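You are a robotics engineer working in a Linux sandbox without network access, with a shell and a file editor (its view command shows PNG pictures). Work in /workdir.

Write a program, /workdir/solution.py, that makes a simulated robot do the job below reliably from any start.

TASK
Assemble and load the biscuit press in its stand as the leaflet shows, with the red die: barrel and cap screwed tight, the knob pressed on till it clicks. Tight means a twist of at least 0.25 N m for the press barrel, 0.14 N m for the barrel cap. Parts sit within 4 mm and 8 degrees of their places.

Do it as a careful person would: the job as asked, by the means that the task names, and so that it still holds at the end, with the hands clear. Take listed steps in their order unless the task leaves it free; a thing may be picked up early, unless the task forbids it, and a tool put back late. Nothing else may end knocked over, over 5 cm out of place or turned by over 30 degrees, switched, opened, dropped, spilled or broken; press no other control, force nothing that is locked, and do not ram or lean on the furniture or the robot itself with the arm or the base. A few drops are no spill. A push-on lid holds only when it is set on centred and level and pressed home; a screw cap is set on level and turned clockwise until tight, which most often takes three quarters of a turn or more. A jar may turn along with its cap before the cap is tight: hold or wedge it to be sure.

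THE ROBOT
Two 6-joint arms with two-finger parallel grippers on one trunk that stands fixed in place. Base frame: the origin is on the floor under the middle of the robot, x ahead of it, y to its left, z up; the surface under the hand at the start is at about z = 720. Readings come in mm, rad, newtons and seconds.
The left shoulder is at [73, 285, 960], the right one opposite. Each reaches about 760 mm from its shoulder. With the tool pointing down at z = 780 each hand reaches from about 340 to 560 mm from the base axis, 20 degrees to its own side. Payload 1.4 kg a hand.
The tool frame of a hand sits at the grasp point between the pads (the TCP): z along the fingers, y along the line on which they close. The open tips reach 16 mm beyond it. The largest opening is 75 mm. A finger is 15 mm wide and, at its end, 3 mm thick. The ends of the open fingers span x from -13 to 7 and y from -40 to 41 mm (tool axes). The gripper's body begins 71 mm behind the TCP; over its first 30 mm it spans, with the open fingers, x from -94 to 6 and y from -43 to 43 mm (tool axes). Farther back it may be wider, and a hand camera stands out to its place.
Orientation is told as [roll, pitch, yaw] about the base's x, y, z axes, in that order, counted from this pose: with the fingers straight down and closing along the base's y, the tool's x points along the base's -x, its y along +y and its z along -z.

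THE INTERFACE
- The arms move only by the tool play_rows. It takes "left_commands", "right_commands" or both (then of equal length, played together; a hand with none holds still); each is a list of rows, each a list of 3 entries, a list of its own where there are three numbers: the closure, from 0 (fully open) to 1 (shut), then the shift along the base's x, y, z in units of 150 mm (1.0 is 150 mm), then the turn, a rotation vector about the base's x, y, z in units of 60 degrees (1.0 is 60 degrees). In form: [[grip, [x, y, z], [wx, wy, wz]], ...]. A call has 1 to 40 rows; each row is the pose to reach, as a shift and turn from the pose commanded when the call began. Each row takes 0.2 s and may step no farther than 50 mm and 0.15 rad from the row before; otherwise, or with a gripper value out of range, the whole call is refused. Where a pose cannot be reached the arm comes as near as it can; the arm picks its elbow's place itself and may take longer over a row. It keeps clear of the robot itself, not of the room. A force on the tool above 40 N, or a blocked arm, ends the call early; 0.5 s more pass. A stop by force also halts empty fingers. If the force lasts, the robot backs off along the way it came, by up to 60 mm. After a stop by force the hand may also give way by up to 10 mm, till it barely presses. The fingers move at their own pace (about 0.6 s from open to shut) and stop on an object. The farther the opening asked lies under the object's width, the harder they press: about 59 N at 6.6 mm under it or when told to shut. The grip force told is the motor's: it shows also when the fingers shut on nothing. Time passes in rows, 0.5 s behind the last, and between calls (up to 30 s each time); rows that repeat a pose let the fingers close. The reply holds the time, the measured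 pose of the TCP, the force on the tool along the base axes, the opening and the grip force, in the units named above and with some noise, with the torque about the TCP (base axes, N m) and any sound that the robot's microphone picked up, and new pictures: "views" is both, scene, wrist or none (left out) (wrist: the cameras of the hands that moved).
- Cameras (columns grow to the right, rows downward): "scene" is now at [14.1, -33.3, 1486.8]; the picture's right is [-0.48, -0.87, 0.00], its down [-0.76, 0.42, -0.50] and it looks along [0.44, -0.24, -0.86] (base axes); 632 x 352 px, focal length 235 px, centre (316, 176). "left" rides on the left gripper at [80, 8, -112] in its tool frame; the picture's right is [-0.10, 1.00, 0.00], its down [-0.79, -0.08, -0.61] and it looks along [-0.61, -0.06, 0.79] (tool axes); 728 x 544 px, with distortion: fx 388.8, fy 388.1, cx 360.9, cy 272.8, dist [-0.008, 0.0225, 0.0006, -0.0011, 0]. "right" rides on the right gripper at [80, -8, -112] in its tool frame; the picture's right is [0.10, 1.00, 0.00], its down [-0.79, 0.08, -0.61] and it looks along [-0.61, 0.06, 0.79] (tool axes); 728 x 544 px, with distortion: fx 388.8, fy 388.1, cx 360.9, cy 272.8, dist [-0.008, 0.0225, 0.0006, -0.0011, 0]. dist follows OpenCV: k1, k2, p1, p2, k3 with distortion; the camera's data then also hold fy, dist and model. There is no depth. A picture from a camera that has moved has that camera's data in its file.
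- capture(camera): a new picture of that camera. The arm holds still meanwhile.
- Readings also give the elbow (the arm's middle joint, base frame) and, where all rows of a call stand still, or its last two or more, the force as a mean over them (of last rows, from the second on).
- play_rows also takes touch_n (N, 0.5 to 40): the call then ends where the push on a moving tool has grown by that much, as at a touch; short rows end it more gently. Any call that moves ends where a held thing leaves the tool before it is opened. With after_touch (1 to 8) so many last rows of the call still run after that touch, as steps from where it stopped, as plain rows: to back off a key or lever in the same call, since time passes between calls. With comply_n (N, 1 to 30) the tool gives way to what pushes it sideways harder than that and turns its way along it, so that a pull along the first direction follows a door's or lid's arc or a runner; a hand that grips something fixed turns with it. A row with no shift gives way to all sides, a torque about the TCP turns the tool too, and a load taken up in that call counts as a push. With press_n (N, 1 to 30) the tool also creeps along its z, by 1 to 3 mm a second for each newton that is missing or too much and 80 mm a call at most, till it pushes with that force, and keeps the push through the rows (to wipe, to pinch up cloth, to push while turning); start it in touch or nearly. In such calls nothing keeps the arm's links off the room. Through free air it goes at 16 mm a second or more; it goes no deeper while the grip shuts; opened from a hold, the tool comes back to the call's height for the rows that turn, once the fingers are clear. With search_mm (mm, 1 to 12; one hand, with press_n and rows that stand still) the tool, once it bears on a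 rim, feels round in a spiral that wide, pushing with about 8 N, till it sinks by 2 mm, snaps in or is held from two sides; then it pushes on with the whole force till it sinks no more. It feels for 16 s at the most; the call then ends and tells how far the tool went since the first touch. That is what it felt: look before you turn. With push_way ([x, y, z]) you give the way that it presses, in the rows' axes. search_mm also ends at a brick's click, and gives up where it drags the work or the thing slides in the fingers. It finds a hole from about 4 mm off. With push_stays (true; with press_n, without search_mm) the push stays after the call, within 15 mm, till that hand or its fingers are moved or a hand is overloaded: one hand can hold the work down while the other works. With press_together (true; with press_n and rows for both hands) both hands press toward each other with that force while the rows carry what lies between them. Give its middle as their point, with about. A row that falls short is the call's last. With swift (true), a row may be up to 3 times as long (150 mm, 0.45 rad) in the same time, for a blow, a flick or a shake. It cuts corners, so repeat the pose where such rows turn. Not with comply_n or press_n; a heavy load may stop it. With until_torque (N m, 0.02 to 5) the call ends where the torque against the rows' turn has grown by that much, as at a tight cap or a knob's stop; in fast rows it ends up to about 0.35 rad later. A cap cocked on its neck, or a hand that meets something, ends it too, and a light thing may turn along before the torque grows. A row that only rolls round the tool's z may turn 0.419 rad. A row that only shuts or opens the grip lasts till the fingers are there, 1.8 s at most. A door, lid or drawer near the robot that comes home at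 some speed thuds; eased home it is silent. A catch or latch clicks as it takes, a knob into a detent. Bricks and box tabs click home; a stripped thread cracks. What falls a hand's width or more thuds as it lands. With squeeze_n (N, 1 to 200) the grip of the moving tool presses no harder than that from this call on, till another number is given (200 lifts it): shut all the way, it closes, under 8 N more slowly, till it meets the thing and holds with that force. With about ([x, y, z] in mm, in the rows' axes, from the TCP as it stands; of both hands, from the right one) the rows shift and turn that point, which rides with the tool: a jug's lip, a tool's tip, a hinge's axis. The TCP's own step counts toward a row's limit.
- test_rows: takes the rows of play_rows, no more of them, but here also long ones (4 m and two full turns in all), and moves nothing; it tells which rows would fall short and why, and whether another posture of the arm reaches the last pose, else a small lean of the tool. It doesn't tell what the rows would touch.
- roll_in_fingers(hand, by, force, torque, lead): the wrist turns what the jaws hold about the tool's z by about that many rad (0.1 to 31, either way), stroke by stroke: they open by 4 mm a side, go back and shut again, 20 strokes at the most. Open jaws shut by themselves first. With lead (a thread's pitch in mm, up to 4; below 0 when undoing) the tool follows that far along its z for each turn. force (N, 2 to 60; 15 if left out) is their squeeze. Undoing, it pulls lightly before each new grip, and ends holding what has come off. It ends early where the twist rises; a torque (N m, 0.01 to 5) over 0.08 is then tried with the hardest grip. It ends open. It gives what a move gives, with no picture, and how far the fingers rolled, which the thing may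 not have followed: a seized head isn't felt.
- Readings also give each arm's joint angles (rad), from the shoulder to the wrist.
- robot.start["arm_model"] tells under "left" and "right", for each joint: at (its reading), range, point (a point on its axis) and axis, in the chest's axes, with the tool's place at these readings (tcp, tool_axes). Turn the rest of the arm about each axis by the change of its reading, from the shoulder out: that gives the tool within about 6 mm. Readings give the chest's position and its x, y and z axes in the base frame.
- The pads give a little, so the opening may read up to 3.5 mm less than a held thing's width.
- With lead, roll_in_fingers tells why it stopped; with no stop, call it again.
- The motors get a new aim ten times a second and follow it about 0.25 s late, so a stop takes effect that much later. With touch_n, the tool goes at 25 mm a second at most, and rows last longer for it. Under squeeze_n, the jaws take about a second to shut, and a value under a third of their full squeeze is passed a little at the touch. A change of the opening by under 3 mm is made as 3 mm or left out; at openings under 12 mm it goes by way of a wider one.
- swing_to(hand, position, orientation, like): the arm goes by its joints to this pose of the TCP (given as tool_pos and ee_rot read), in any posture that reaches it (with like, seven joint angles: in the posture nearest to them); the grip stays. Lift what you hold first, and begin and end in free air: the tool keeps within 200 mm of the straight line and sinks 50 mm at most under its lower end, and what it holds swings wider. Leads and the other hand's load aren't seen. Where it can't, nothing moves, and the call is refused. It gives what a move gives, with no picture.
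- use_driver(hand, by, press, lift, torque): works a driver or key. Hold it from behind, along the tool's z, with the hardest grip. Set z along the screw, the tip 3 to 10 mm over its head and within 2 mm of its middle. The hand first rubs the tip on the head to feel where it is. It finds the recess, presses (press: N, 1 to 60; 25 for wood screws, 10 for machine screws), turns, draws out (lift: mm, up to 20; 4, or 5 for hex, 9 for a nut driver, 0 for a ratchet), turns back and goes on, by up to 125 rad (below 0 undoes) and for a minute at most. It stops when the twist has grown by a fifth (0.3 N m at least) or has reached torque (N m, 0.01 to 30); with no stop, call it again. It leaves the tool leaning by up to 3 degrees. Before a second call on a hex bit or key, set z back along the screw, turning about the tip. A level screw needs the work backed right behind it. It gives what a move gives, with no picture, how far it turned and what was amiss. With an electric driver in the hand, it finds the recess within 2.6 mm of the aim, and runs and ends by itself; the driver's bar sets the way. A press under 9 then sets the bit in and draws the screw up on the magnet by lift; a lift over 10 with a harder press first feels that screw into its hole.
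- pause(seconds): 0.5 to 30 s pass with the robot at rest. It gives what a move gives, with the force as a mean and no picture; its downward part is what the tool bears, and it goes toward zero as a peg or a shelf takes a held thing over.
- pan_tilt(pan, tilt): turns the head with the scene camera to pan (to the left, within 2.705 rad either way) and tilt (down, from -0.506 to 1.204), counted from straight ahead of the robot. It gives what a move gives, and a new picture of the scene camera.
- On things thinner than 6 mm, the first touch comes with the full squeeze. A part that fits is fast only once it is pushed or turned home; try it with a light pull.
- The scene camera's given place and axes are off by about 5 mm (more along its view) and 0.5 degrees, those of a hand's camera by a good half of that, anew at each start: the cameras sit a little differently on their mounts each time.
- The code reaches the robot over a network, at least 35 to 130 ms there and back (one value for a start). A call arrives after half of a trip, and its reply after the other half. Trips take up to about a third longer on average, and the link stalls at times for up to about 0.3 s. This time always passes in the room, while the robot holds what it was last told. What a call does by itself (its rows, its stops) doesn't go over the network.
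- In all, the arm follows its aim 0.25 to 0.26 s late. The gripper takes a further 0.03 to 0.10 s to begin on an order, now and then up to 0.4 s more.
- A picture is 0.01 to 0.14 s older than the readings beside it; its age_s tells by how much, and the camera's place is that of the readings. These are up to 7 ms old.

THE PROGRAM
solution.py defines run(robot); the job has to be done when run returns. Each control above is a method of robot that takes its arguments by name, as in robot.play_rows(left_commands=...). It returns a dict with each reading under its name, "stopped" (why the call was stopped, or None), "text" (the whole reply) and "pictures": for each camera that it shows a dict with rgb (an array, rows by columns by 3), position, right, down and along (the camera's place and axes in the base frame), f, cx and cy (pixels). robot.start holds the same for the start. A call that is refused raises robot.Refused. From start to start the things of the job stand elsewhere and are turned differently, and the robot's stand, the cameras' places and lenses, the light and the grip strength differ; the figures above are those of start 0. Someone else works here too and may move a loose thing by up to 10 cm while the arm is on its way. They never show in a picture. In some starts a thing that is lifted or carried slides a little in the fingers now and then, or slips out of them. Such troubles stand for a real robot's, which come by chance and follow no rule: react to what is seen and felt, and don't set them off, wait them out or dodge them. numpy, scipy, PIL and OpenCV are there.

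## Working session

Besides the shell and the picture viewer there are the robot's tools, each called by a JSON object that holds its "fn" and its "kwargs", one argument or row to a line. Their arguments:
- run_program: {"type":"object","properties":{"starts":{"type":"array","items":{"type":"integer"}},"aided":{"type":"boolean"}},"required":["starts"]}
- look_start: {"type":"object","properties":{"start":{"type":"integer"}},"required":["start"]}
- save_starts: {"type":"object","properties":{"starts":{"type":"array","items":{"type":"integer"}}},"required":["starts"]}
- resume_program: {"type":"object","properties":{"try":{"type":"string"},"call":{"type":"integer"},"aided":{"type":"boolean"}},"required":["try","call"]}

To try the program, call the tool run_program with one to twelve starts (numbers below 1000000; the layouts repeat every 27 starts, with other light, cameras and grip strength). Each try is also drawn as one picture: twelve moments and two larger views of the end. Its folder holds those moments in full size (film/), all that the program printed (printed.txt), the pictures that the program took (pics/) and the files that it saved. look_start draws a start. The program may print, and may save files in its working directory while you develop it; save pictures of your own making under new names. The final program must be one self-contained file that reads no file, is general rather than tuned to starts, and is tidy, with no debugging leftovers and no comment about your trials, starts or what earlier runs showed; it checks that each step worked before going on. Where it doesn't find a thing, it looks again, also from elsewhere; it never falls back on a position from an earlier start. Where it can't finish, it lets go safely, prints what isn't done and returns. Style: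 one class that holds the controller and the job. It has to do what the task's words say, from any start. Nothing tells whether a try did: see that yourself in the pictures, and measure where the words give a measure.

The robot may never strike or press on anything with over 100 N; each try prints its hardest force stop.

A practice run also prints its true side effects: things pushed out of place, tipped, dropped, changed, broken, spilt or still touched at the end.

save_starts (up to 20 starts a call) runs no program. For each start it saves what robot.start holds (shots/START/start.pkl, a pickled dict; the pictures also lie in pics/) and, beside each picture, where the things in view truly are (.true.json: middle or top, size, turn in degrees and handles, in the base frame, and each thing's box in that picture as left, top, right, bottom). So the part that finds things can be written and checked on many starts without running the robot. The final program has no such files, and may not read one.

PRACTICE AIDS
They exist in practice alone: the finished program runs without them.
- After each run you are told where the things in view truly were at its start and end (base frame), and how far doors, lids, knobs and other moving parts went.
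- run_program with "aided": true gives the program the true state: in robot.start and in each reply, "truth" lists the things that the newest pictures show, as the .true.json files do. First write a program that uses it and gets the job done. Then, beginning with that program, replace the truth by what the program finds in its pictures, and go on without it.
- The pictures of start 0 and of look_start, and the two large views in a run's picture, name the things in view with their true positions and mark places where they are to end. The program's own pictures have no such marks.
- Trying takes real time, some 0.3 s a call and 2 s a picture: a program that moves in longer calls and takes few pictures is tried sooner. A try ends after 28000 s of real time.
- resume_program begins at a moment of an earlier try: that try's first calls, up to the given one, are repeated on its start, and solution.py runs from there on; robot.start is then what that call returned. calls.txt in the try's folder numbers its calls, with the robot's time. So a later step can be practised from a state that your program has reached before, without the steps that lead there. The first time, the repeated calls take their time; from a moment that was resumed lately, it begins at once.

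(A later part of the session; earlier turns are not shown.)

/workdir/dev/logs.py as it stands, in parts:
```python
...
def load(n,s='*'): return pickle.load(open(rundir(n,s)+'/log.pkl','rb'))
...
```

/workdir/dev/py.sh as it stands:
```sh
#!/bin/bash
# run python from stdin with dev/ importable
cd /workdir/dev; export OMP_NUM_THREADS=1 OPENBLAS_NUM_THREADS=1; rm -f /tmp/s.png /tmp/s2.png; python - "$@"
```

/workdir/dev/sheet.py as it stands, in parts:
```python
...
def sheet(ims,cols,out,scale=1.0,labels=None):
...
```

```bash
cd /workdir; ls runs/054_start127 runs/054_start127/film; ls runs/054_start127/pics | wc -l; sed -n 1,5p runs/054_start127/calls.txt | cut -c1-300; ls runs/054_start151/pics | tail -50 | grep png | tr '\n' ' '
```

```text
runs/054_start127:
calls.txt
film
film.png
pics
printed.txt
solution.py

runs/054_start127/film:
00_0s.png
01_41s.png
02_125s.png
03_205s.png
04_328s.png
05_528s.png
06_866s.png
07_1068s.png
08_1318s.png
09_1630s.png
10_2009s.png
11_2400s.png
576
1 2.6 s play_rows
2 5.0 s play_rows
3 6.3 s pan_tilt
4 12.4 s play_rows
5 13.2 s play_rows
311_right.png 313_right.png 315_right.png 317_right.png 323_right.png 330_right.png 332_right.png 336_left.png 338_left.png 340_left.png 343_right.png 345_right.png 347_right.png 351_left.png 353_left.png 355_left.png 358_right.png 360_right.png 362_right.png 366_left.png 368_left.png 370_left.png 373_right.png 375_right.png 377_right.png 
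```

View /workdir/runs/054_start127/film.png

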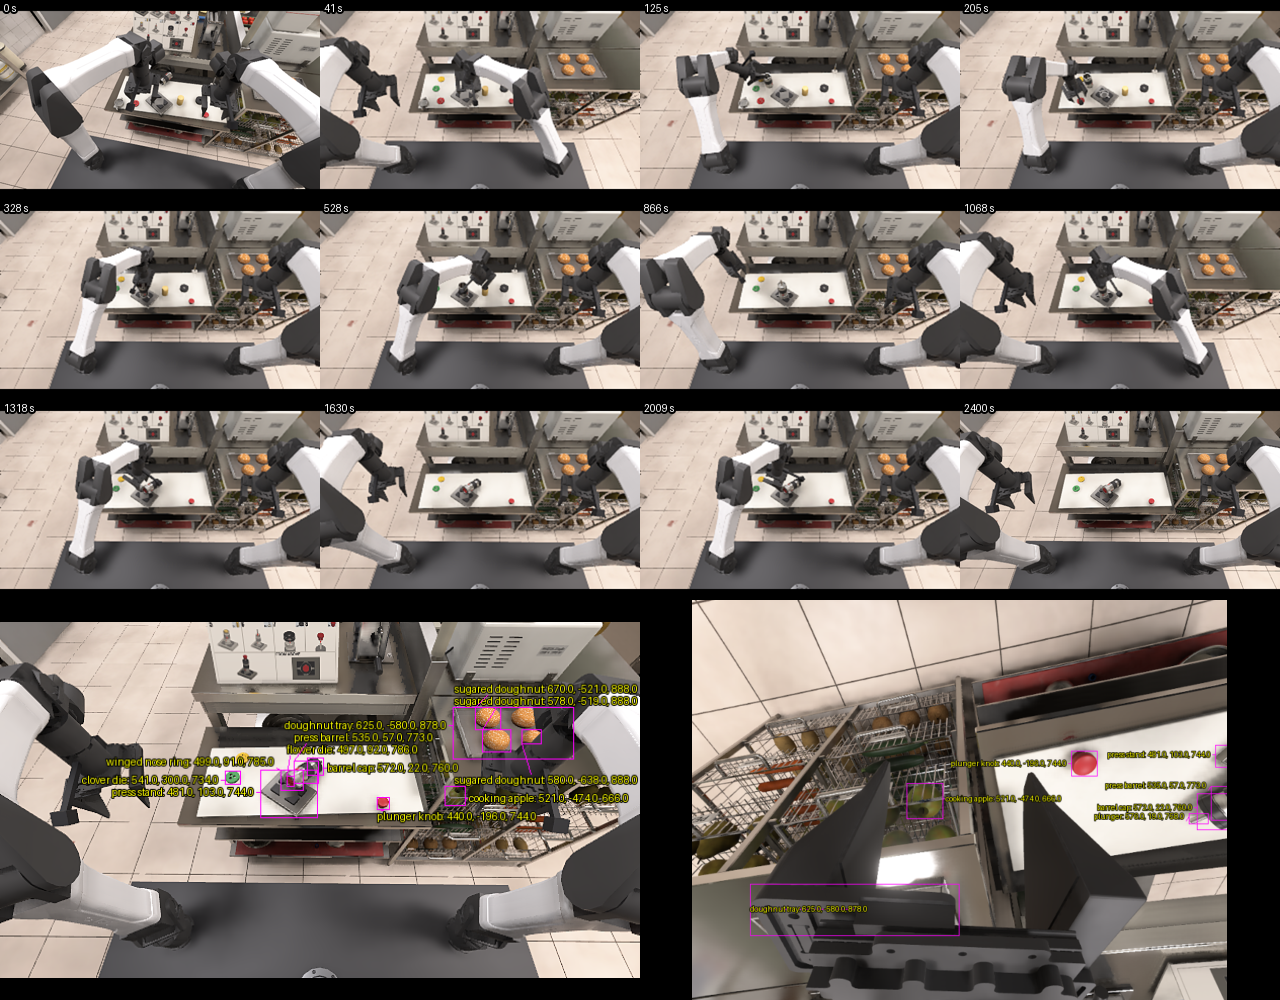

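View /workdir/runs/054_start151/film.png

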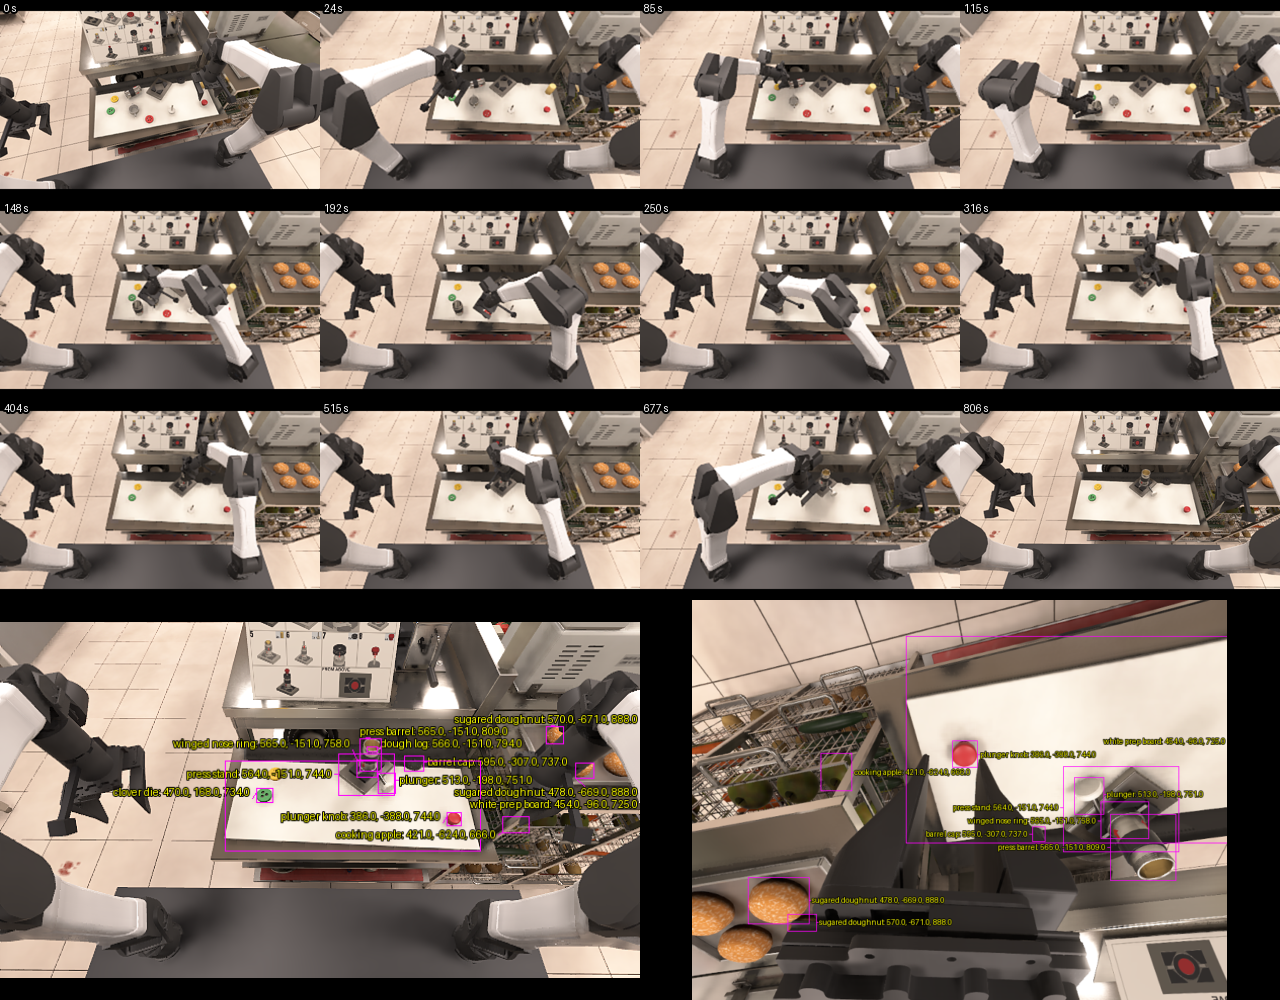

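```bash
cd /workdir; cat runs/054_start127/pics/$(ls runs/054_start127/pics | grep json | sed -n 100p); echo; ls runs/054_start127/pics | grep png | sort -n | tr '\n' ' ' | sed 's/.png//g; s/_right/r/g; s/_left/l/g'; echo; awk '$2>820 && $2<1150 {printf "%s:%s%s ", $1,$2,($4=="play_rows"?"":"("$4")")}' runs/054_start127/calls.txt; cat dev/sheet.py; cat dev/harness.py
```

```text
{"position": [334.0, 230.3, 1060.9], "right": [0.9511, 0.3043, 0.0515], "down": [0.1886, -0.7054, 0.6833], "along": [0.2443, -0.6401, -0.7284], "f": 388.8, "cx": 360.9, "cy": 272.8, "fy": 388.1, "dist": [-0.008, 0.0225, 0.0006, -0.0011, 0], "model": "radial", "age_s": 0.047}
000l 000r 000_scene 004_scene 007l 010l 012l 015l 017l 021r 024r 027r 030r 032r 036l 039l 042l 048l 052l 062l 065l 067l 070l 075l 078l 082l 090l 103l 105l 108l 110l 118l 120l 124l 135l 137l 140l 142l 150l 152l 155l 165l 168l 182l 197l 209l 221l 232l 255l 258l 261l 263l 268l 270l 273l 284l 287r 291r 293r 295r 297r 299r 304r 307r 310r 324r 328l 330l 332l 337l 339l 342l 357l 359l 361l 363l 365l 368l 371r 373r 375r 378l 380l 382l 385r 388r 390r 393l 395l 397l 400r 402r 404r 408l 410l 412l 414l 416l 419r 421r 423r 426l 428l 430l 434r 436r 438r 441l 443l 445l 447l 449l 452r 454r 457r 460l 462l 464l 467r 469r 471r 474l 476l 478l 480l 483l 486r 488r 490r 493l 495l 497l 500r 502r 504r 507l 510l 513r 515r 517r 524r 526r 529r 542r 544r 546r 549l 551l 553l 556r 558r 560r 563l 565l 568l 571r 573r 575r 578l 580l 583r 585r 593l 607l 620l 633l 645l 656l 667l 669l 672l 683l 694l 705l 717l 719l 721l 723l 725l 728r 730r 732r 735l 737l 739l 742r 744r 746r 750l 752l 754l 757r 759r 761r 764l 766l 768l 770l 772l 775r 777r 779r 782l 784l 786l 790r 792r 794r 797l 799l 801l 804r 806r 808r 810r 812r 815l 826l 828l 831l 833l 835l 838r 840r 842r 845l 847l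 849l 852r 854r 856r 859l 861l 863l 866r 868r 870r 873l 876l 878l 880l 882l 885r 887r 889r 892l 894l 896l 899r 901r 903r 906l 908l 910l 913r 915r 917r 919r 921r 925l 928l 930l 932l 934l 937r 939r 942l 945l 947l 949l 960l 972l 983l 985l 987l 998l 1009l 1021l 1032l 1043l 1054l 1066l 1077l 1088l 1099l 1110l 1122l 1133l 
359:822.0 360:824.7 361:825.5 362:829.4 363:830.2 364:833.4 365:834.2 366:836.3 367:837.1 368:839.0 369:839.8 370:842.0 371:845.6 372:846.4 373:848.5 374:849.3 375:851.4 376:852.2 377:855.8 378:859.1 379:859.9 380:862.2 381:863.0 382:864.8 383:865.7 384:868.4 385:872.5 386:873.3 387:875.3 388:876.1 389:878.1 390:878.9 391:883.2 392:886.5 393:887.3 394:891.1 395:891.9 396:894.8 397:895.6 398:897.6 399:898.4 400:900.2 401:901.1 402:903.2 403:906.9 404:907.7 405:909.7 406:910.5 407:912.6 408:913.4 409:916.9 410:920.2 411:921.0 412:923.2 413:924.0 414:925.9 415:926.7 416:929.4 417:933.5 418:934.3 419:936.4 420:937.2 421:939.3 422:940.1 423:944.6 424:947.3 425:948.1 426:952.0 427:952.8 428:956.0 429:956.8 430:958.6 431:959.4 432:961.5 433:962.3 434:964.4 435:968.1 436:968.9 437:971.0 438:971.8 439:973.8 440:974.6 441:978.0 442:981.3 443:982.1 444:984.4 445:985.2 446:987.0 447:987.8 448:990.5 449:994.8 450:995.6 451:997.6 452:998.4 453:1000.4 454:1001.2 455:1005.4 456:1008.5 457:1009.3 458:1013.1 459:1013.9 460:1018.1 461:1021.9 462:1022.7 463:1025.2 464:1026.0 465:1027.7 466:1028.5 467:1031.0 468:1033.4 469:1035.8 470:1037.4 471:1038.5(pause) 472:1040.0 473:1040.9 474:1046.7 475:1047.5 476:1050.8 477:1053.2 478:1054.0 479:1056.8 480:1059.2 481:1061.6 482:1064.0 483:1065.4 484:1067.8 485:1069.7 486:1070.7 487:1071.5 488:1072.5 489:1074.6 490:1075.4 491:1079.4 492:1080.2 493:1084.1 494:1084.9 495:1090.9 496:1094.0 497:1094.8 498:1096.7 499:1097.5 500:1099.4 501:1100.2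 502:1102.4 503:1106.1 504:1106.9 505:1108.9 506:1109.8 507:1111.8 508:1112.7 509:1116.1 510:1119.5 511:1120.4 512:1123.6 513:1124.4 514:1126.2 515:1127.1 516:1130.0 517:1134.2 518:1135.0 519:1136.8 520:1137.7 521:1139.7 522:1140.5 523:1145.0 524:1148.0 525:1148.8 import sys,pickle,numpy as np,cv2
from PIL import Image
def sheet(ims,cols,out,scale=1.0,labels=None):
    h=max(i.shape[0] for i in ims);w=max(i.shape[1] for i in ims)
    rows=(len(ims)+cols-1)//cols
    S=np.zeros((rows*h,cols*w,3),np.uint8)
    for k,i in enumerate(ims):
        i=i.copy()
        if labels: cv2.putText(i,str(labels[k]),(5,22),0,0.7,(0,255,255),2)
        S[k//cols*h:k//cols*h+i.shape[0],k%cols*w:k%cols*w+i.shape[1]]=i
    if scale!=1: S=cv2.resize(S,None,fx=scale,fy=scale,interpolation=cv2.INTER_AREA if scale<1 else cv2.INTER_CUBIC)
    Image.fromarray(S).save(out)
if __name__=='__main__':
    ims=[];lab=[]
    for s in sys.argv[2:]:
        st=pickle.load(open(f'/workdir/shots/{s}/start.pkl','rb'))
        for c in sys.argv[1].split(','):
            ims.append(st['pictures'][c]['rgb']);lab.append(s+c)
    sheet(ims,2,'/tmp/s.png',1,lab)
# ======================= dev harness =======================
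import pickle, time, copy, traceback, os
np.set_printoptions(precision=2, suppress=True, linewidth=220)
LOGF = open('out.txt', 'w', buffering=1)
def log(*a): print(*a, file=LOGF)
def slim(r): return {**r, "pictures": {c: {a: x for a, x in p.items() if a != "rgb"} for c, p in (r.get("pictures") or {}).items()}}
class Tap:
    def __init__(s, r): s.r = r; s.start = r.start; s.Refused = r.Refused; s.calls = [('start', {}, r.start)]; s.n = 0
    def __getattr__(s, name):
        def f(**k):
            t = time.time(); r = getattr(s.r, name)(**k); s.n += 1; s.calls.append((name, k, slim(r)))
            o = {a: b for a, b in k.items() if not a.endswith('_commands') and a != 'views'}
            h = next((a[:-9] for a in k if a.endswith('_commands')), None)
            if h and name != 'test_rows' and (set(o) - {'touch_n'} or r.get('stopped')):
                extra = [l for l in r['text'].split('\n') if not l.startswith(('t:', 'left_', 'right_', 'chest', 'head pan', 'left joints', 'right joints', 'truth', 'views', 'picture'))]
                log('   #%d' % s.n, h, len(k[h + '_commands']), o, 'F', r[h + '_wrist_force'], 'M', r[h + '_moment'], 'w', r[h + '_gripper_width'], r[h + '_finger_force'], '|', ' '.join(extra)[:400])
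            else:
                for l in r.get('text', '').split('\n'):
                    if 'sound' in l or 'heard' in l: log('   #%d' % s.n, l[:200])
            return r
        return f
def state(b): return copy.deepcopy({k: v for k, v in b.__dict__.items() if k not in ('robot', 'reply')})
SNAPS = []
def brief(a):
    if isinstance(a, np.ndarray): return '%s<%.0f' % (a[:3, 3].round(1), lean(a) / DEG) if a.shape == (4, 4) else str(a.round(1)) if a.size < 7 else 'arr'
    if isinstance(a, (list, tuple)): return '(' + ','.join(brief(x) for x in a[:4]) + ')' if not (a and isinstance(a[0], Record)) else '%d views' % len(a)
    if isinstance(a, Record): return 'R{' + ' '.join('%s=%s' % (k, brief(v)) for k, v in a.__dict__.items() if k in ('hand', 'cost', 'tilt', 'spots', 'support')) + '}'
    return '%.2f' % a if isinstance(a, float) else str(a)
def trace(name, result=False):
    f = getattr(BiscuitPress, name, None)
    if f is None: return
    def g(b, *a, **k):
        if not result: log('#%d t%.0f %s' % (b.robot.n, b.reply['t'], name), *map(brief, a)); SNAPS.append((name, b.robot.n, a, state(b))) if name in CHECKPOINTS else None
        t = time.time(); r = f(b, *a, **k)
        if result: log('#%d t%.0f %s' % (b.robot.n, b.reply['t'], name), *map(brief, a), '->', brief(r), '%.1fs' % (time.time() - t))
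        return r
    setattr(BiscuitPress, name, g)
CHECKPOINTS = ('advance', 'survey', 'secure')
_study = BiscuitPress.study
def study(b, hand, picture, fingers=False):
    pre = state(b); SNAPS.append(('study', b.robot.n, (hand, fingers), pre))
    v = _study(b, hand, picture, fingers); SNAPS.append(('studied', b.robot.n, (hand, v.eye), state(b)))
    log('   #%d look %s' % (b.robot.n, hand), ' '.join('%s%s:%.2f/%.0f' % ('' if x.good else '!', k.replace(' die', ''), x.support, x.surprise) for k, x in v.seen.items()))
    return v
BiscuitPress.study = study
for n_ in 'survey secure advance push_stand pick insert screw set_down recover locate withdraw check_seat shift_plunger'.split(): trace(n_)
for n_ in 'find plan enter tighten wind brace click_on plough plan_shift'.split(): trace(n_, True)
def miss(b, name):
    e = (b.world(name) @ pose(MODELS[name].centre) - b.seat(name, MODELS[name].centre[2]))[:3, 3]
    return 'xy %s h %.1f lean %.1f' % (e[:2].round(1), b.height(name), lean(b.world(name)) / DEG)
_in_place = BiscuitPress.in_place
def in_place(b, name):
    r = _in_place(b, name)
    if b.parents[name] == 'stand': log('   in_place', name, r, miss(b, name), tru(b.reply, *b.watch))
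    return r
BiscuitPress.in_place = in_place
TN = {'stand': 'press stand', 'ring': 'winged nose ring', 'die': 'flower die', 'barrel': 'press barrel', 'dough': 'dough log', 'plunger': 'plunger', 'cap': 'barrel cap', 'knob': 'plunger knob'}
def tru(r, *names):
    T = {x['name']: x for x in r.get('truth', [])}
    return ' '.join('%s[%.0f %.0f %.0f y%.0f t%.0f]' % (n[:2], *T[TN[n]]['centre'], T[TN[n]]['yaw'], T[TN[n]]['tilt']) for n in names if TN[n] in T)
BiscuitPress.watch = ('stand',)
_advance = BiscuitPress.advance
def advance(b, name):
    BiscuitPress.watch = ('stand', name) + ('plunger',) * (name == 'knob'); return _advance(b, name)
BiscuitPress.advance = advance
_bear = BiscuitPress.bear
def bear(b, hand, goal=None, force=0.0, torque=0.0):
    w0 = b.world(hand); ok = _bear(b, hand, goal, force, torque); r = b.reply; w = b.world(hand); goal = w0 if goal is None else goal
    log('      #%d bear %.1f %.2f' % (b.robot.n, force, torque), 'F', r[hand + '_wrist_force'], 'M', r[hand + '_moment'], 'off', (w - goal)[:3, 3].round(1), (twist(w @ inv(goal))[3:] / DEG).round(1), 'z %.1f' % w[2, 3], 'dyaw %.2f' % (twist(w @ inv(w0))[5] / DEG), r.get('heard') or '', tru(r, *b.watch), '' if ok else 'REFUSED')
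    return ok
BiscuitPress.bear = bear
_send = BiscuitPress.send
def send(b, hand, tools, **k):
    try: return _send(b, hand, tools, **k)
    except InterruptedError as e:
        log('   #%d STOP' % b.robot.n, e, '|', ' < '.join(f.name for f in traceback.extract_stack()[-2::-1] if f.name not in ('g', 'f', '<module>'))[:120]); raise
BiscuitPress.send = send
def finish(b):
    try:
        for n in b.things(): log('end', n, b.parents[n], brief(b.world(n) @ pose(MODELS[n].centre)), brief(b.frames[n]))
    except Exception: pass
    calls = [(n, k, {**r, 'pictures': {c: {a: x for a, x in p.items() if a != 'rgb'} for c, p in (r.get('pictures') or {}).items()}}) for n, k, r in b.robot.calls]
    pickle.dump((calls, SNAPS), open('log.pkl', 'wb'))
def job(b, until=None):
    names = list(JOB)
    if not hasattr(b, 'first'): b.persist(b.survey)
    for name in names[names.index(getattr(b, 'first', 'ring')):names.index(until) if until else None]: b.persist(b.advance, name)
def body(b):
    if hasattr(b, 'first'): job(b); b.home is None or b.persist(b.put_stand_back); b.persist(b.withdraw)
    else: b.run()
def run(robot):
    tap = Tap(robot)
    if 'RESUME' in globals():
        import base64, zlib
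        tap.start, tap.n, a, st = pickle.loads(zlib.decompress(base64.b64decode(RESUME)))
        b = BiscuitPress(tap); b.__dict__.update(st); b.reply = robot.start; b.first = a[0]
        tap.calls = [('start', {}, tap.start)] + [('skip', {}, {})] * (tap.n - 1) + [('resume', {}, {**robot.start, 'pictures': {}})]
    else:
        for h in SIDE: tap.start.setdefault('pictures', {}).setdefault(h, dict(position=[0, 0, 0], right=[1, 0, 0], down=[0, 1, 0], along=[0, 0, 1]))
        b = BiscuitPress(tap)
    try: body(b)
    except Exception: log(traceback.format_exc()); print(traceback.format_exc()[-600:])
    finally: finish(b)
_rub = BiscuitPress.rub
def rub(b, hand, name, goal, height):
    h0, n0 = b.height(name), b.robot.n; _rub(b, hand, name, goal, height)
    if b.robot.n > n0: log('   #%d rub %s x%d %.1f -> %.1f (%.1f)' % (b.robot.n, name, b.robot.n - n0, h0, b.height(name), height), tru(b.reply, *b.watch))
BiscuitPress.rub = rub
_plough = BiscuitPress.plough
def plough(b, hand, tool, way, length):
    _s = b.send
    def s(h, tools, **k):
        r = _s(h, tools, **k); g = carry(b.world(h), TIP[None])[0] - carry(tool, TIP[None])[0]
        log('      #%d plough %.1f side %.1f up %.1f' % (b.robot.n, g @ way, g @ np.cross(Z, way), g[2]), 'F', r[h + '_wrist_force'], 'lead', (b.command[h] - b.reading(h))[:3, 3].round(), tru(r, 'stand', 'cap'))
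        return r
    b.send = s
    try: return _plough(b, hand, tool, way, length)
    finally: del b.send
BiscuitPress.plough = plough
```

```bash
cd /workdir/dev; cat > ps.py <<'E'
import glob,numpy as np
from PIL import Image
from sheet import sheet
def ps(d,ns,cols=4,scale=0.5,out='/tmp/s.png'):
    ims=[np.ascontiguousarray(np.array(Image.open(glob.glob(f'/workdir/runs/{d}/pics/{n:03d}_*.png')[0]).convert('RGB'))[::-1,::-1]) for n in ns]
    sheet(ims,cols,out,scale,ns)
E
./py.sh <<'E'
from ps import ps
ps('054_start127',[328,330,332,337,339,342,357,359,361,363,365,368],4,0.55)
ps('054_start127',[507,510,513,515,517,524,526,529,542,544,546,549],4,0.55,'/tmp/s2.png')
E
```

```text
(no output)
```

View /tmp/s.png

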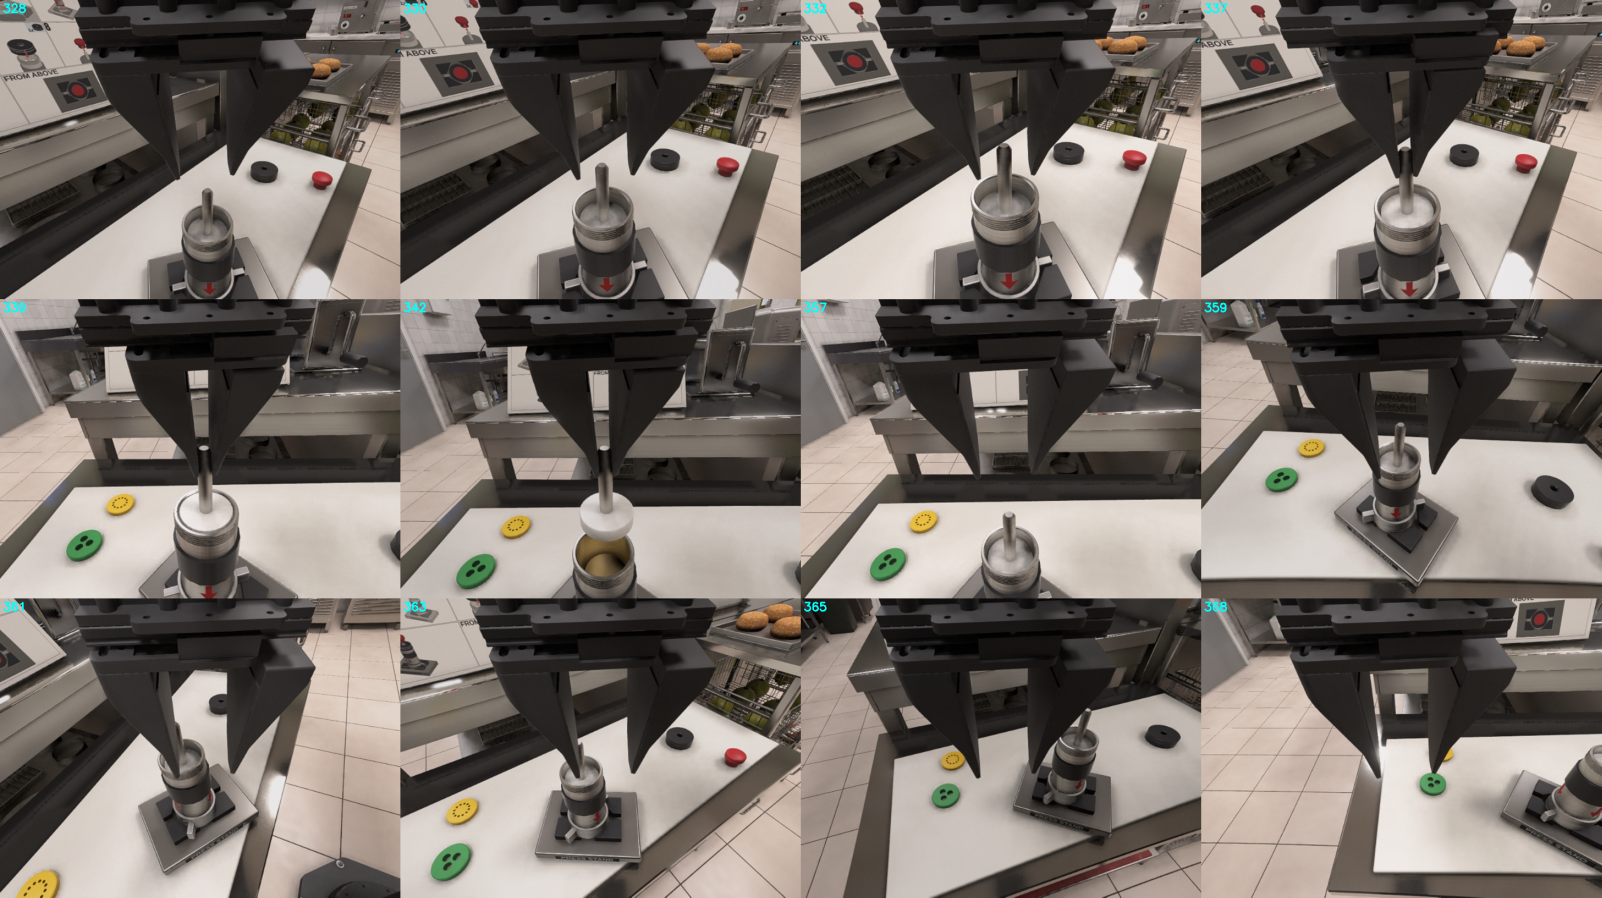

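View /tmp/s2.png

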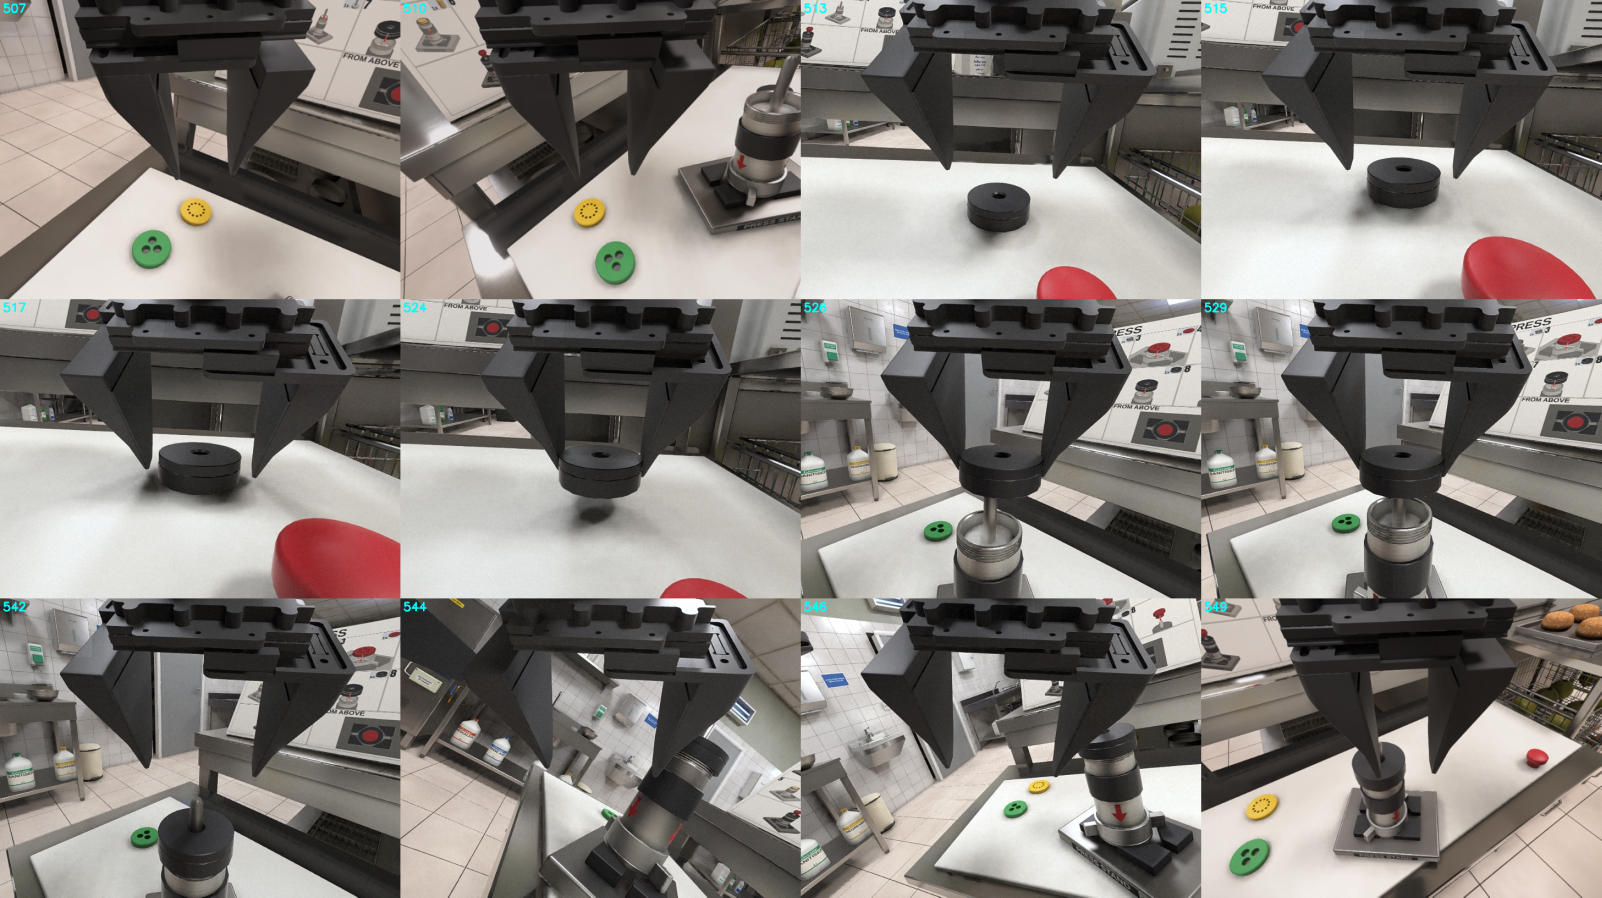

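```bash
cd /workdir/dev; ./py.sh <<'E'
from ps import ps
ps('054_start127',[284,287,291,293,295,297,299,304,307,310,324,328],4,0.55)
ps('054_start127',[583,585,593,607,620,633,645,656,667,669,672,683],4,0.55,'/tmp/s2.png')
import json,glob
for n in [304,307,310,324,328,330,332,337,339,342,357,359]:
    j=json.load(open(glob.glob(f'/workdir/runs/054_start127/pics/{n:03d}_*.json')[0]));print(n,j['position'],j['along'])
E
```

```text
304 [586.3, -231.3, 803.9] [0.9716, 0.2343, -0.0314]
307 [377.7, 7.4, 951.0] [0.7453, 0.6653, -0.0432]
310 [375.2, 6.6, 928.8] [0.7455, 0.6664, -0.0111]
324 [376.3, 5.8, 946.5] [0.7454, 0.6666, 0.0011]
328 [393.3, 220.9, 1023.3] [0.5207, -0.6802, -0.5159]
330 [402.7, 206.8, 985.8] [0.5102, -0.6832, -0.5224]
332 [409.5, 202.2, 965.3] [0.5101, -0.6833, -0.5223]
337 [405.8, 203.7, 994.5] [0.4937, -0.6685, -0.5561]
339 [360.3, 106.9, 1022.4] [0.8113, 0.0341, -0.5836]
342 [360.3, 105.5, 1025.0] [0.861, 0.0318, -0.5076]
357 [360.1, 107.6, 1041.4] [0.834, 0.0377, -0.5506]
359 [319.9, 119.2, 1036.2] [0.6896, -0.0758, -0.7202]
```

View /tmp/s.png

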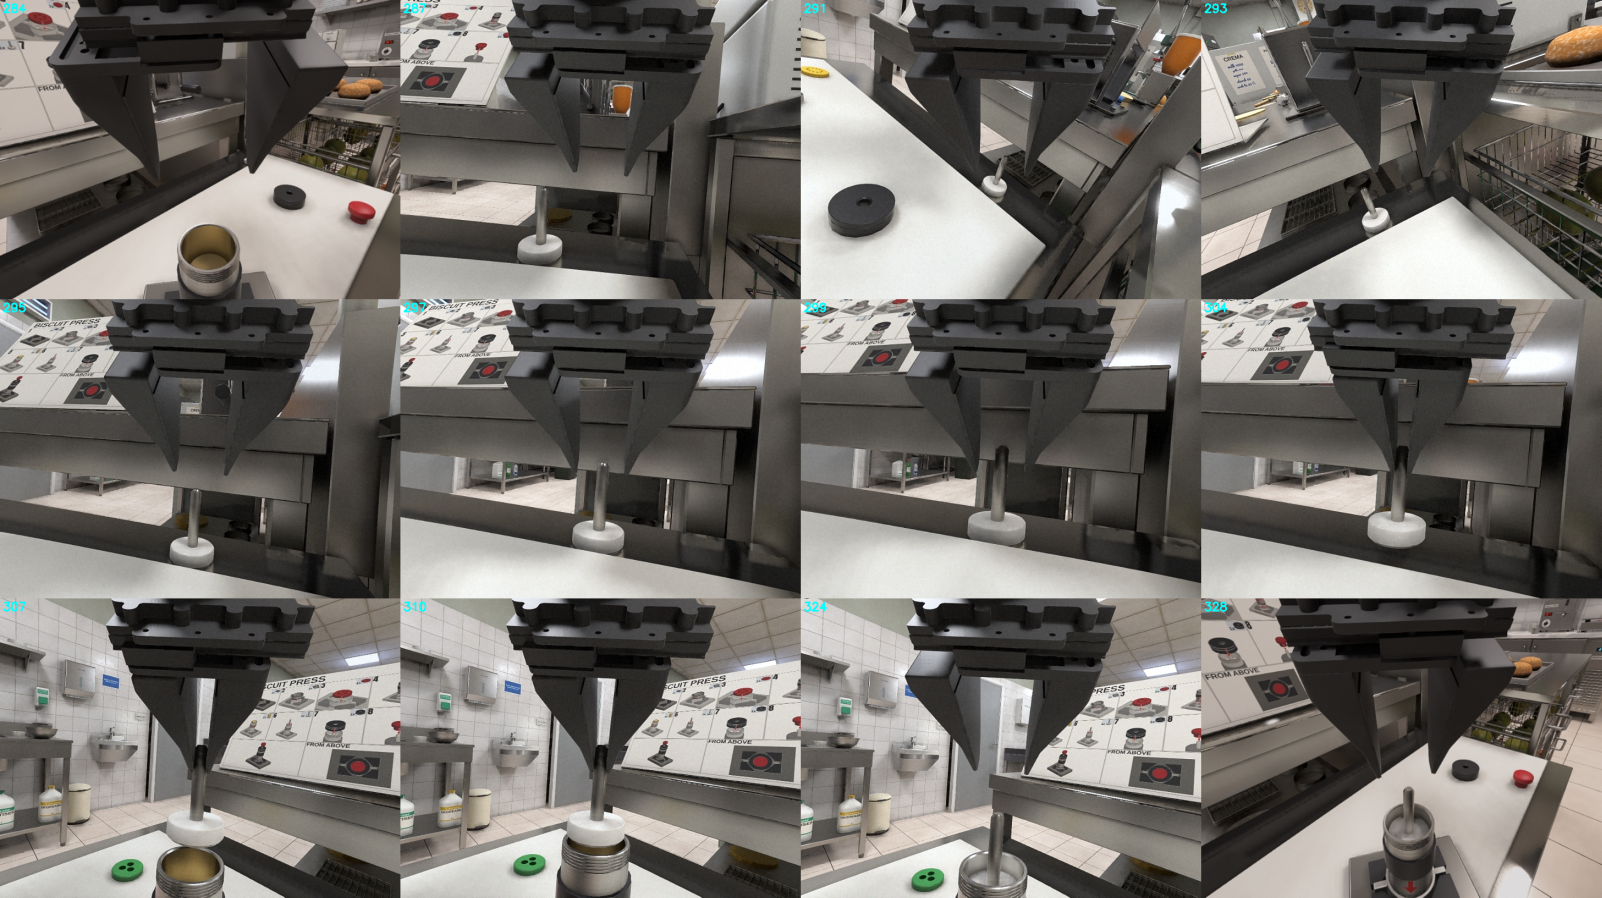

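View /tmp/s2.png

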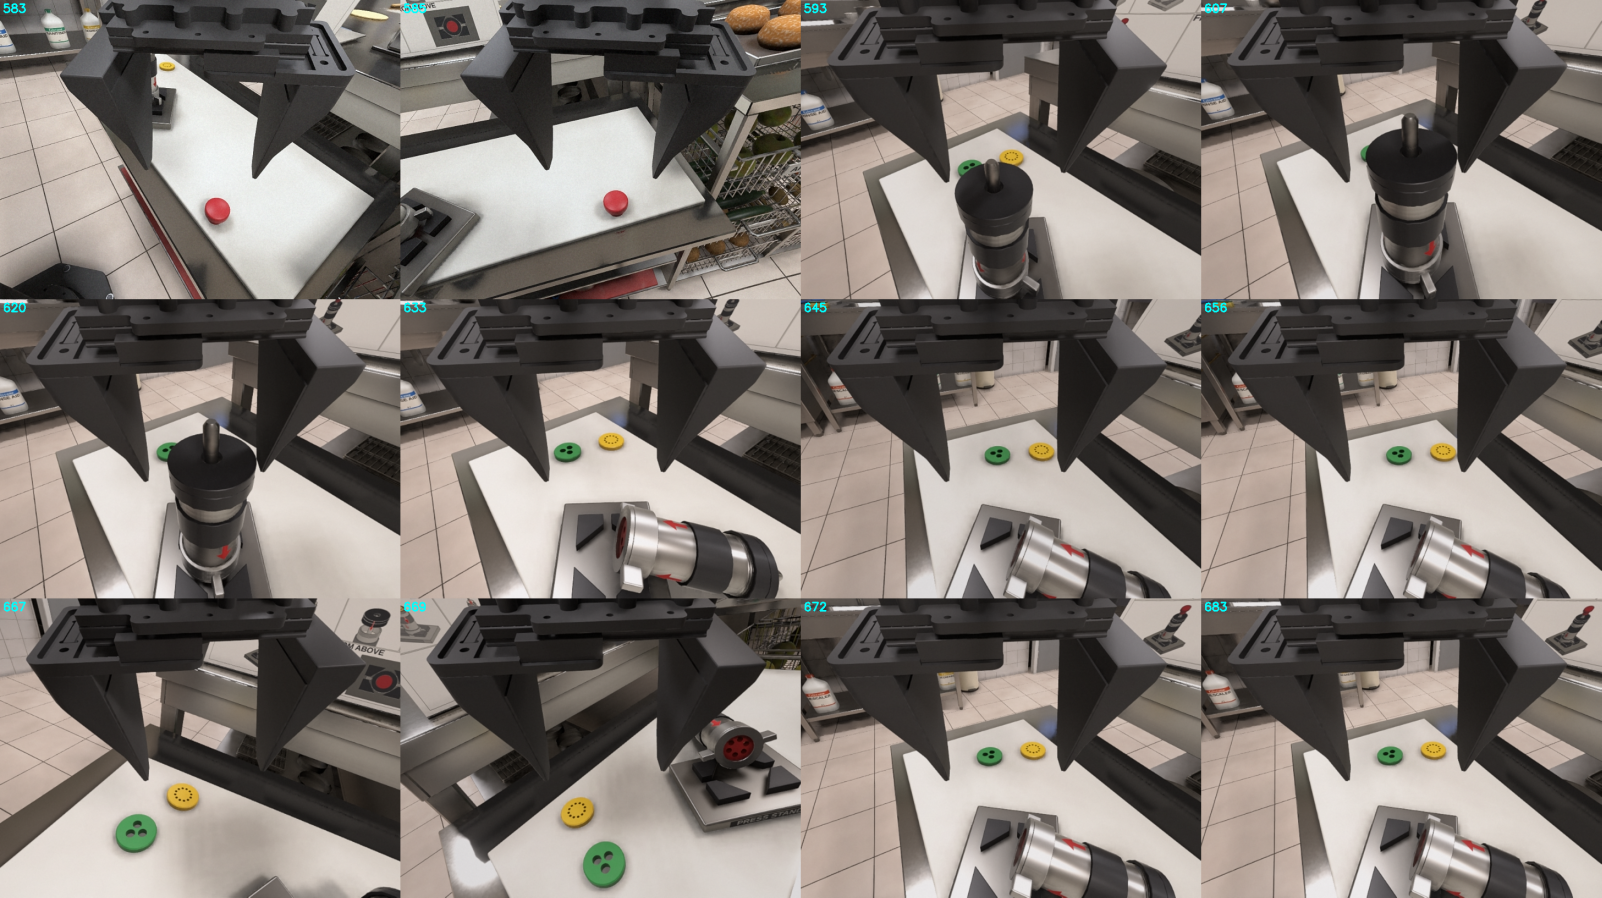

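```bash
cd /workdir/dev; ./py.sh <<'E'
from ps import ps
ps('054_start151',[323,330,332,343,358,373],3,0.75)
E
```

```text
(no output)
```

View /tmp/s.png

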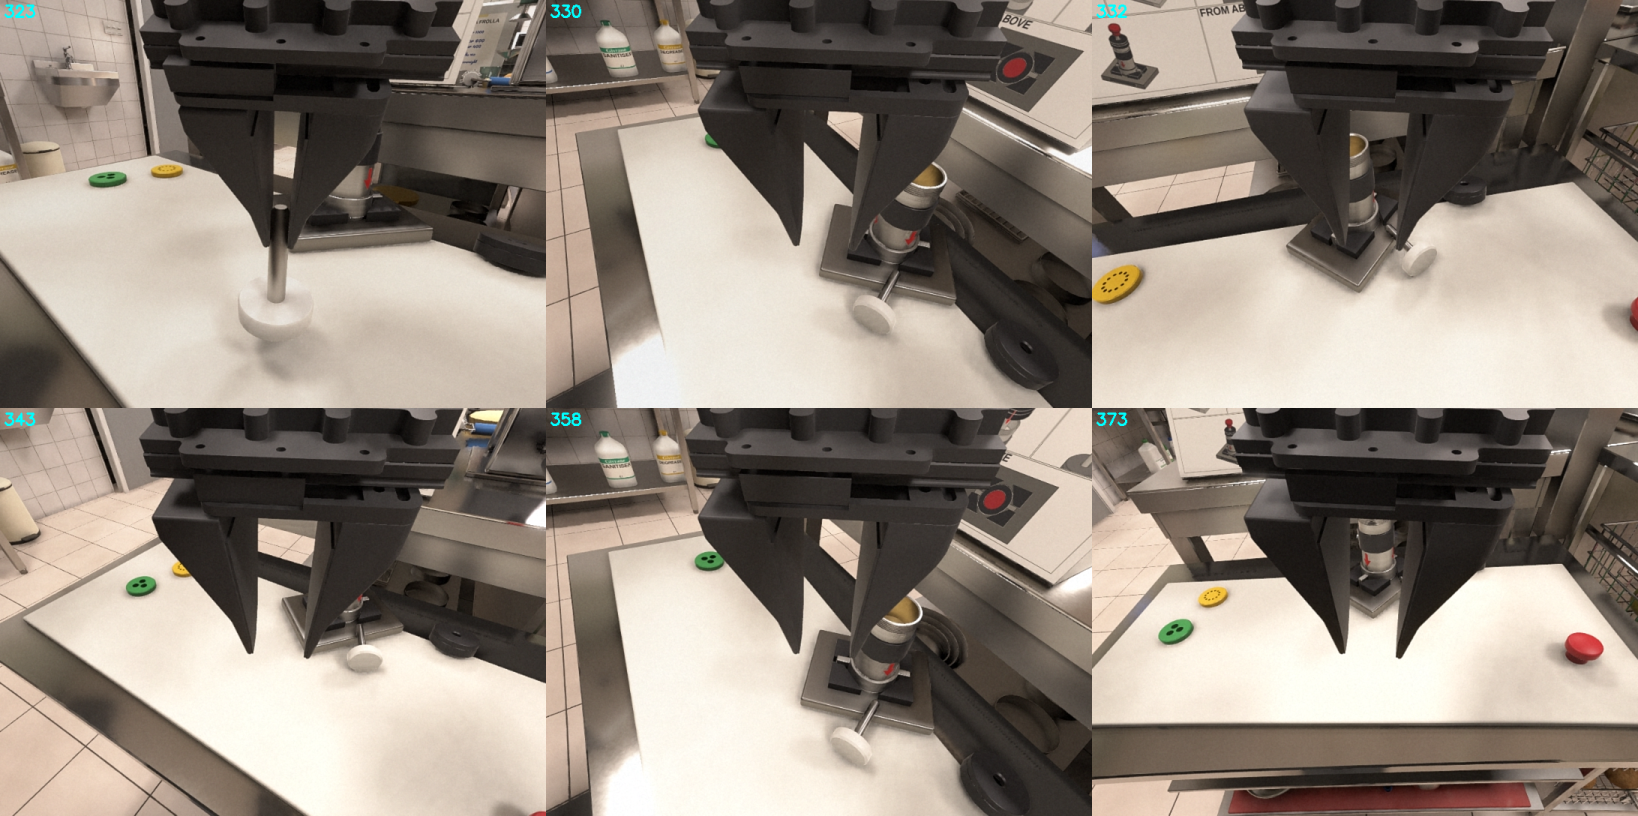

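{"fn": "save_starts", "kwargs": {
  "starts": [151,127]
}}

```text
shots/151: start.pkl, pics/000_scene.true.json, pics/000_right.true.json, pics/000_left.true.json
shots/127: start.pkl, pics/000_scene.true.json, pics/000_right.true.json, pics/000_left.true.json
```

```bash
cd /workdir/dev; cat x_flip2.py; ls ../runs/054_start151/pics | grep png | sort -n | tr '\n' ' ' | sed 's/.png//g; s/_right/r/g; s/_left/l/g'; grep -n "ground(" src/*.py
```

```text
def relay(b, name, leans):
    shape = MODELS[name]; f = b.world(name)
    if name != 'ring': f = f @ spin(Z, np.arctan2(f[2, 1], f[2, 0]))
    picks = {h: b.pick_costs(h, name, f, grasps(name)) for h in SIDE}; best = (np.inf,)
    for k, tilt in enumerate(leans):
        for spot, turn in product(b.free_spots(name)[:3], resting_turns(name, tilt, range(0, 360, 45))):
            at = b.world('board') @ pose(spot + (1 - carry(turn, shape.skin)[:, 2].min()) * Z) @ turn
            for h in SIDE:
                there = b.pick_costs(h, name, at, grasps(name), [name])
                c = picks[h] + (there if name == 'ring' else there.min(1, keepdims=True)) + 1.5 * k
                if c.min() < best[0]: best = (c.min(), cheapest(h, f, grasps(name), c, [at]))
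        if best[0] < 7: break
    if not np.isfinite(best[0]): return log('no relay')
    p = best[1]; log('relay', name, brief(p))
    if b.pick(name, p): b.set_down(p.hand, name, p.spots)
    b.lost.add(name)
def upend(b, name):
    b.refresh(name); log('UPEND', name, 'lean %.0f' % (lean(b.world(name)) / DEG), tru(b.reply, name))
    if b.parents[name] in SIDE: b.set_down(b.parents[name], name); return False
    u = upset(b.world(name))
    if u < 2: relay(b, name, (90,) if u == 0 else (180, 168))
    return u == 2
_plan = BiscuitPress.plan
def plan(b, name):
    p = _plan(b, name)
    if np.isfinite(p.cost): log('   PLAN', name, 'lean %.0f' % (lean(b.world(name)) / DEG), 'g %.0f' % (np.arctan2(-p.grasp[2, 0], -p.grasp[2, 2]) / DEG), 'to', [round(lean(s) / DEG) for s in p.spots[:1]], tru(b.reply, name))
    return p
BiscuitPress.plan = plan
def put(b, name): return b.in_place(name) or b.advance(name)
def body(b):
    global ATTEMPTS
    b.persist(b.survey); b.persist(b.secure, 'barrel')
    for name in ('ring', 'barrel', 'cap'):
        if name != 'barrel':
            ATTEMPTS = 4
            try: b.persist(lambda: upend(b, name))
            except RuntimeError as e: log('UPEND failed', e)
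            b.refresh(name); b.tried.clear(); b.phantoms[name].clear(); print('upended', name, upset(b.world(name)), tru(b.reply, name), b.robot.n)
        ATTEMPTS = 9
        b.persist(put, b, name); print('placed', name, tru(b.reply, name), b.robot.n)
    b.persist(b.withdraw); print('done')
000l 000r 000_scene 003_scene 006l 009l 011l 014l 016l 020r 023r 025r 028r 030r 034l 037l 040l 046l 050l 060l 064r 067r 069r 076r 079r 082r 093r 095r 098r 100r 107r 109r 113r 122r 124r 126r 129r 137r 139r 142r 150r 162r 171r 173r 184r 198r 212r 223r 234r 247r 260r 285r 288r 290r 292r 297r 300r 303r 311r 313r 315r 317r 323r 330r 332r 336l 338l 340l 343r 345r 347r 351l 353l 355l 358r 360r 362r 366l 368l 370l 373r 375r 377r src/5_finding.py:23:    def ground(self, spots, name=None):
src/5_finding.py:38:        ground = self.ground(spots, name)
src/5_finding.py:52:        gaps = skin[:, 2].min() - self.ground((skin + centre) / 2, name)
```

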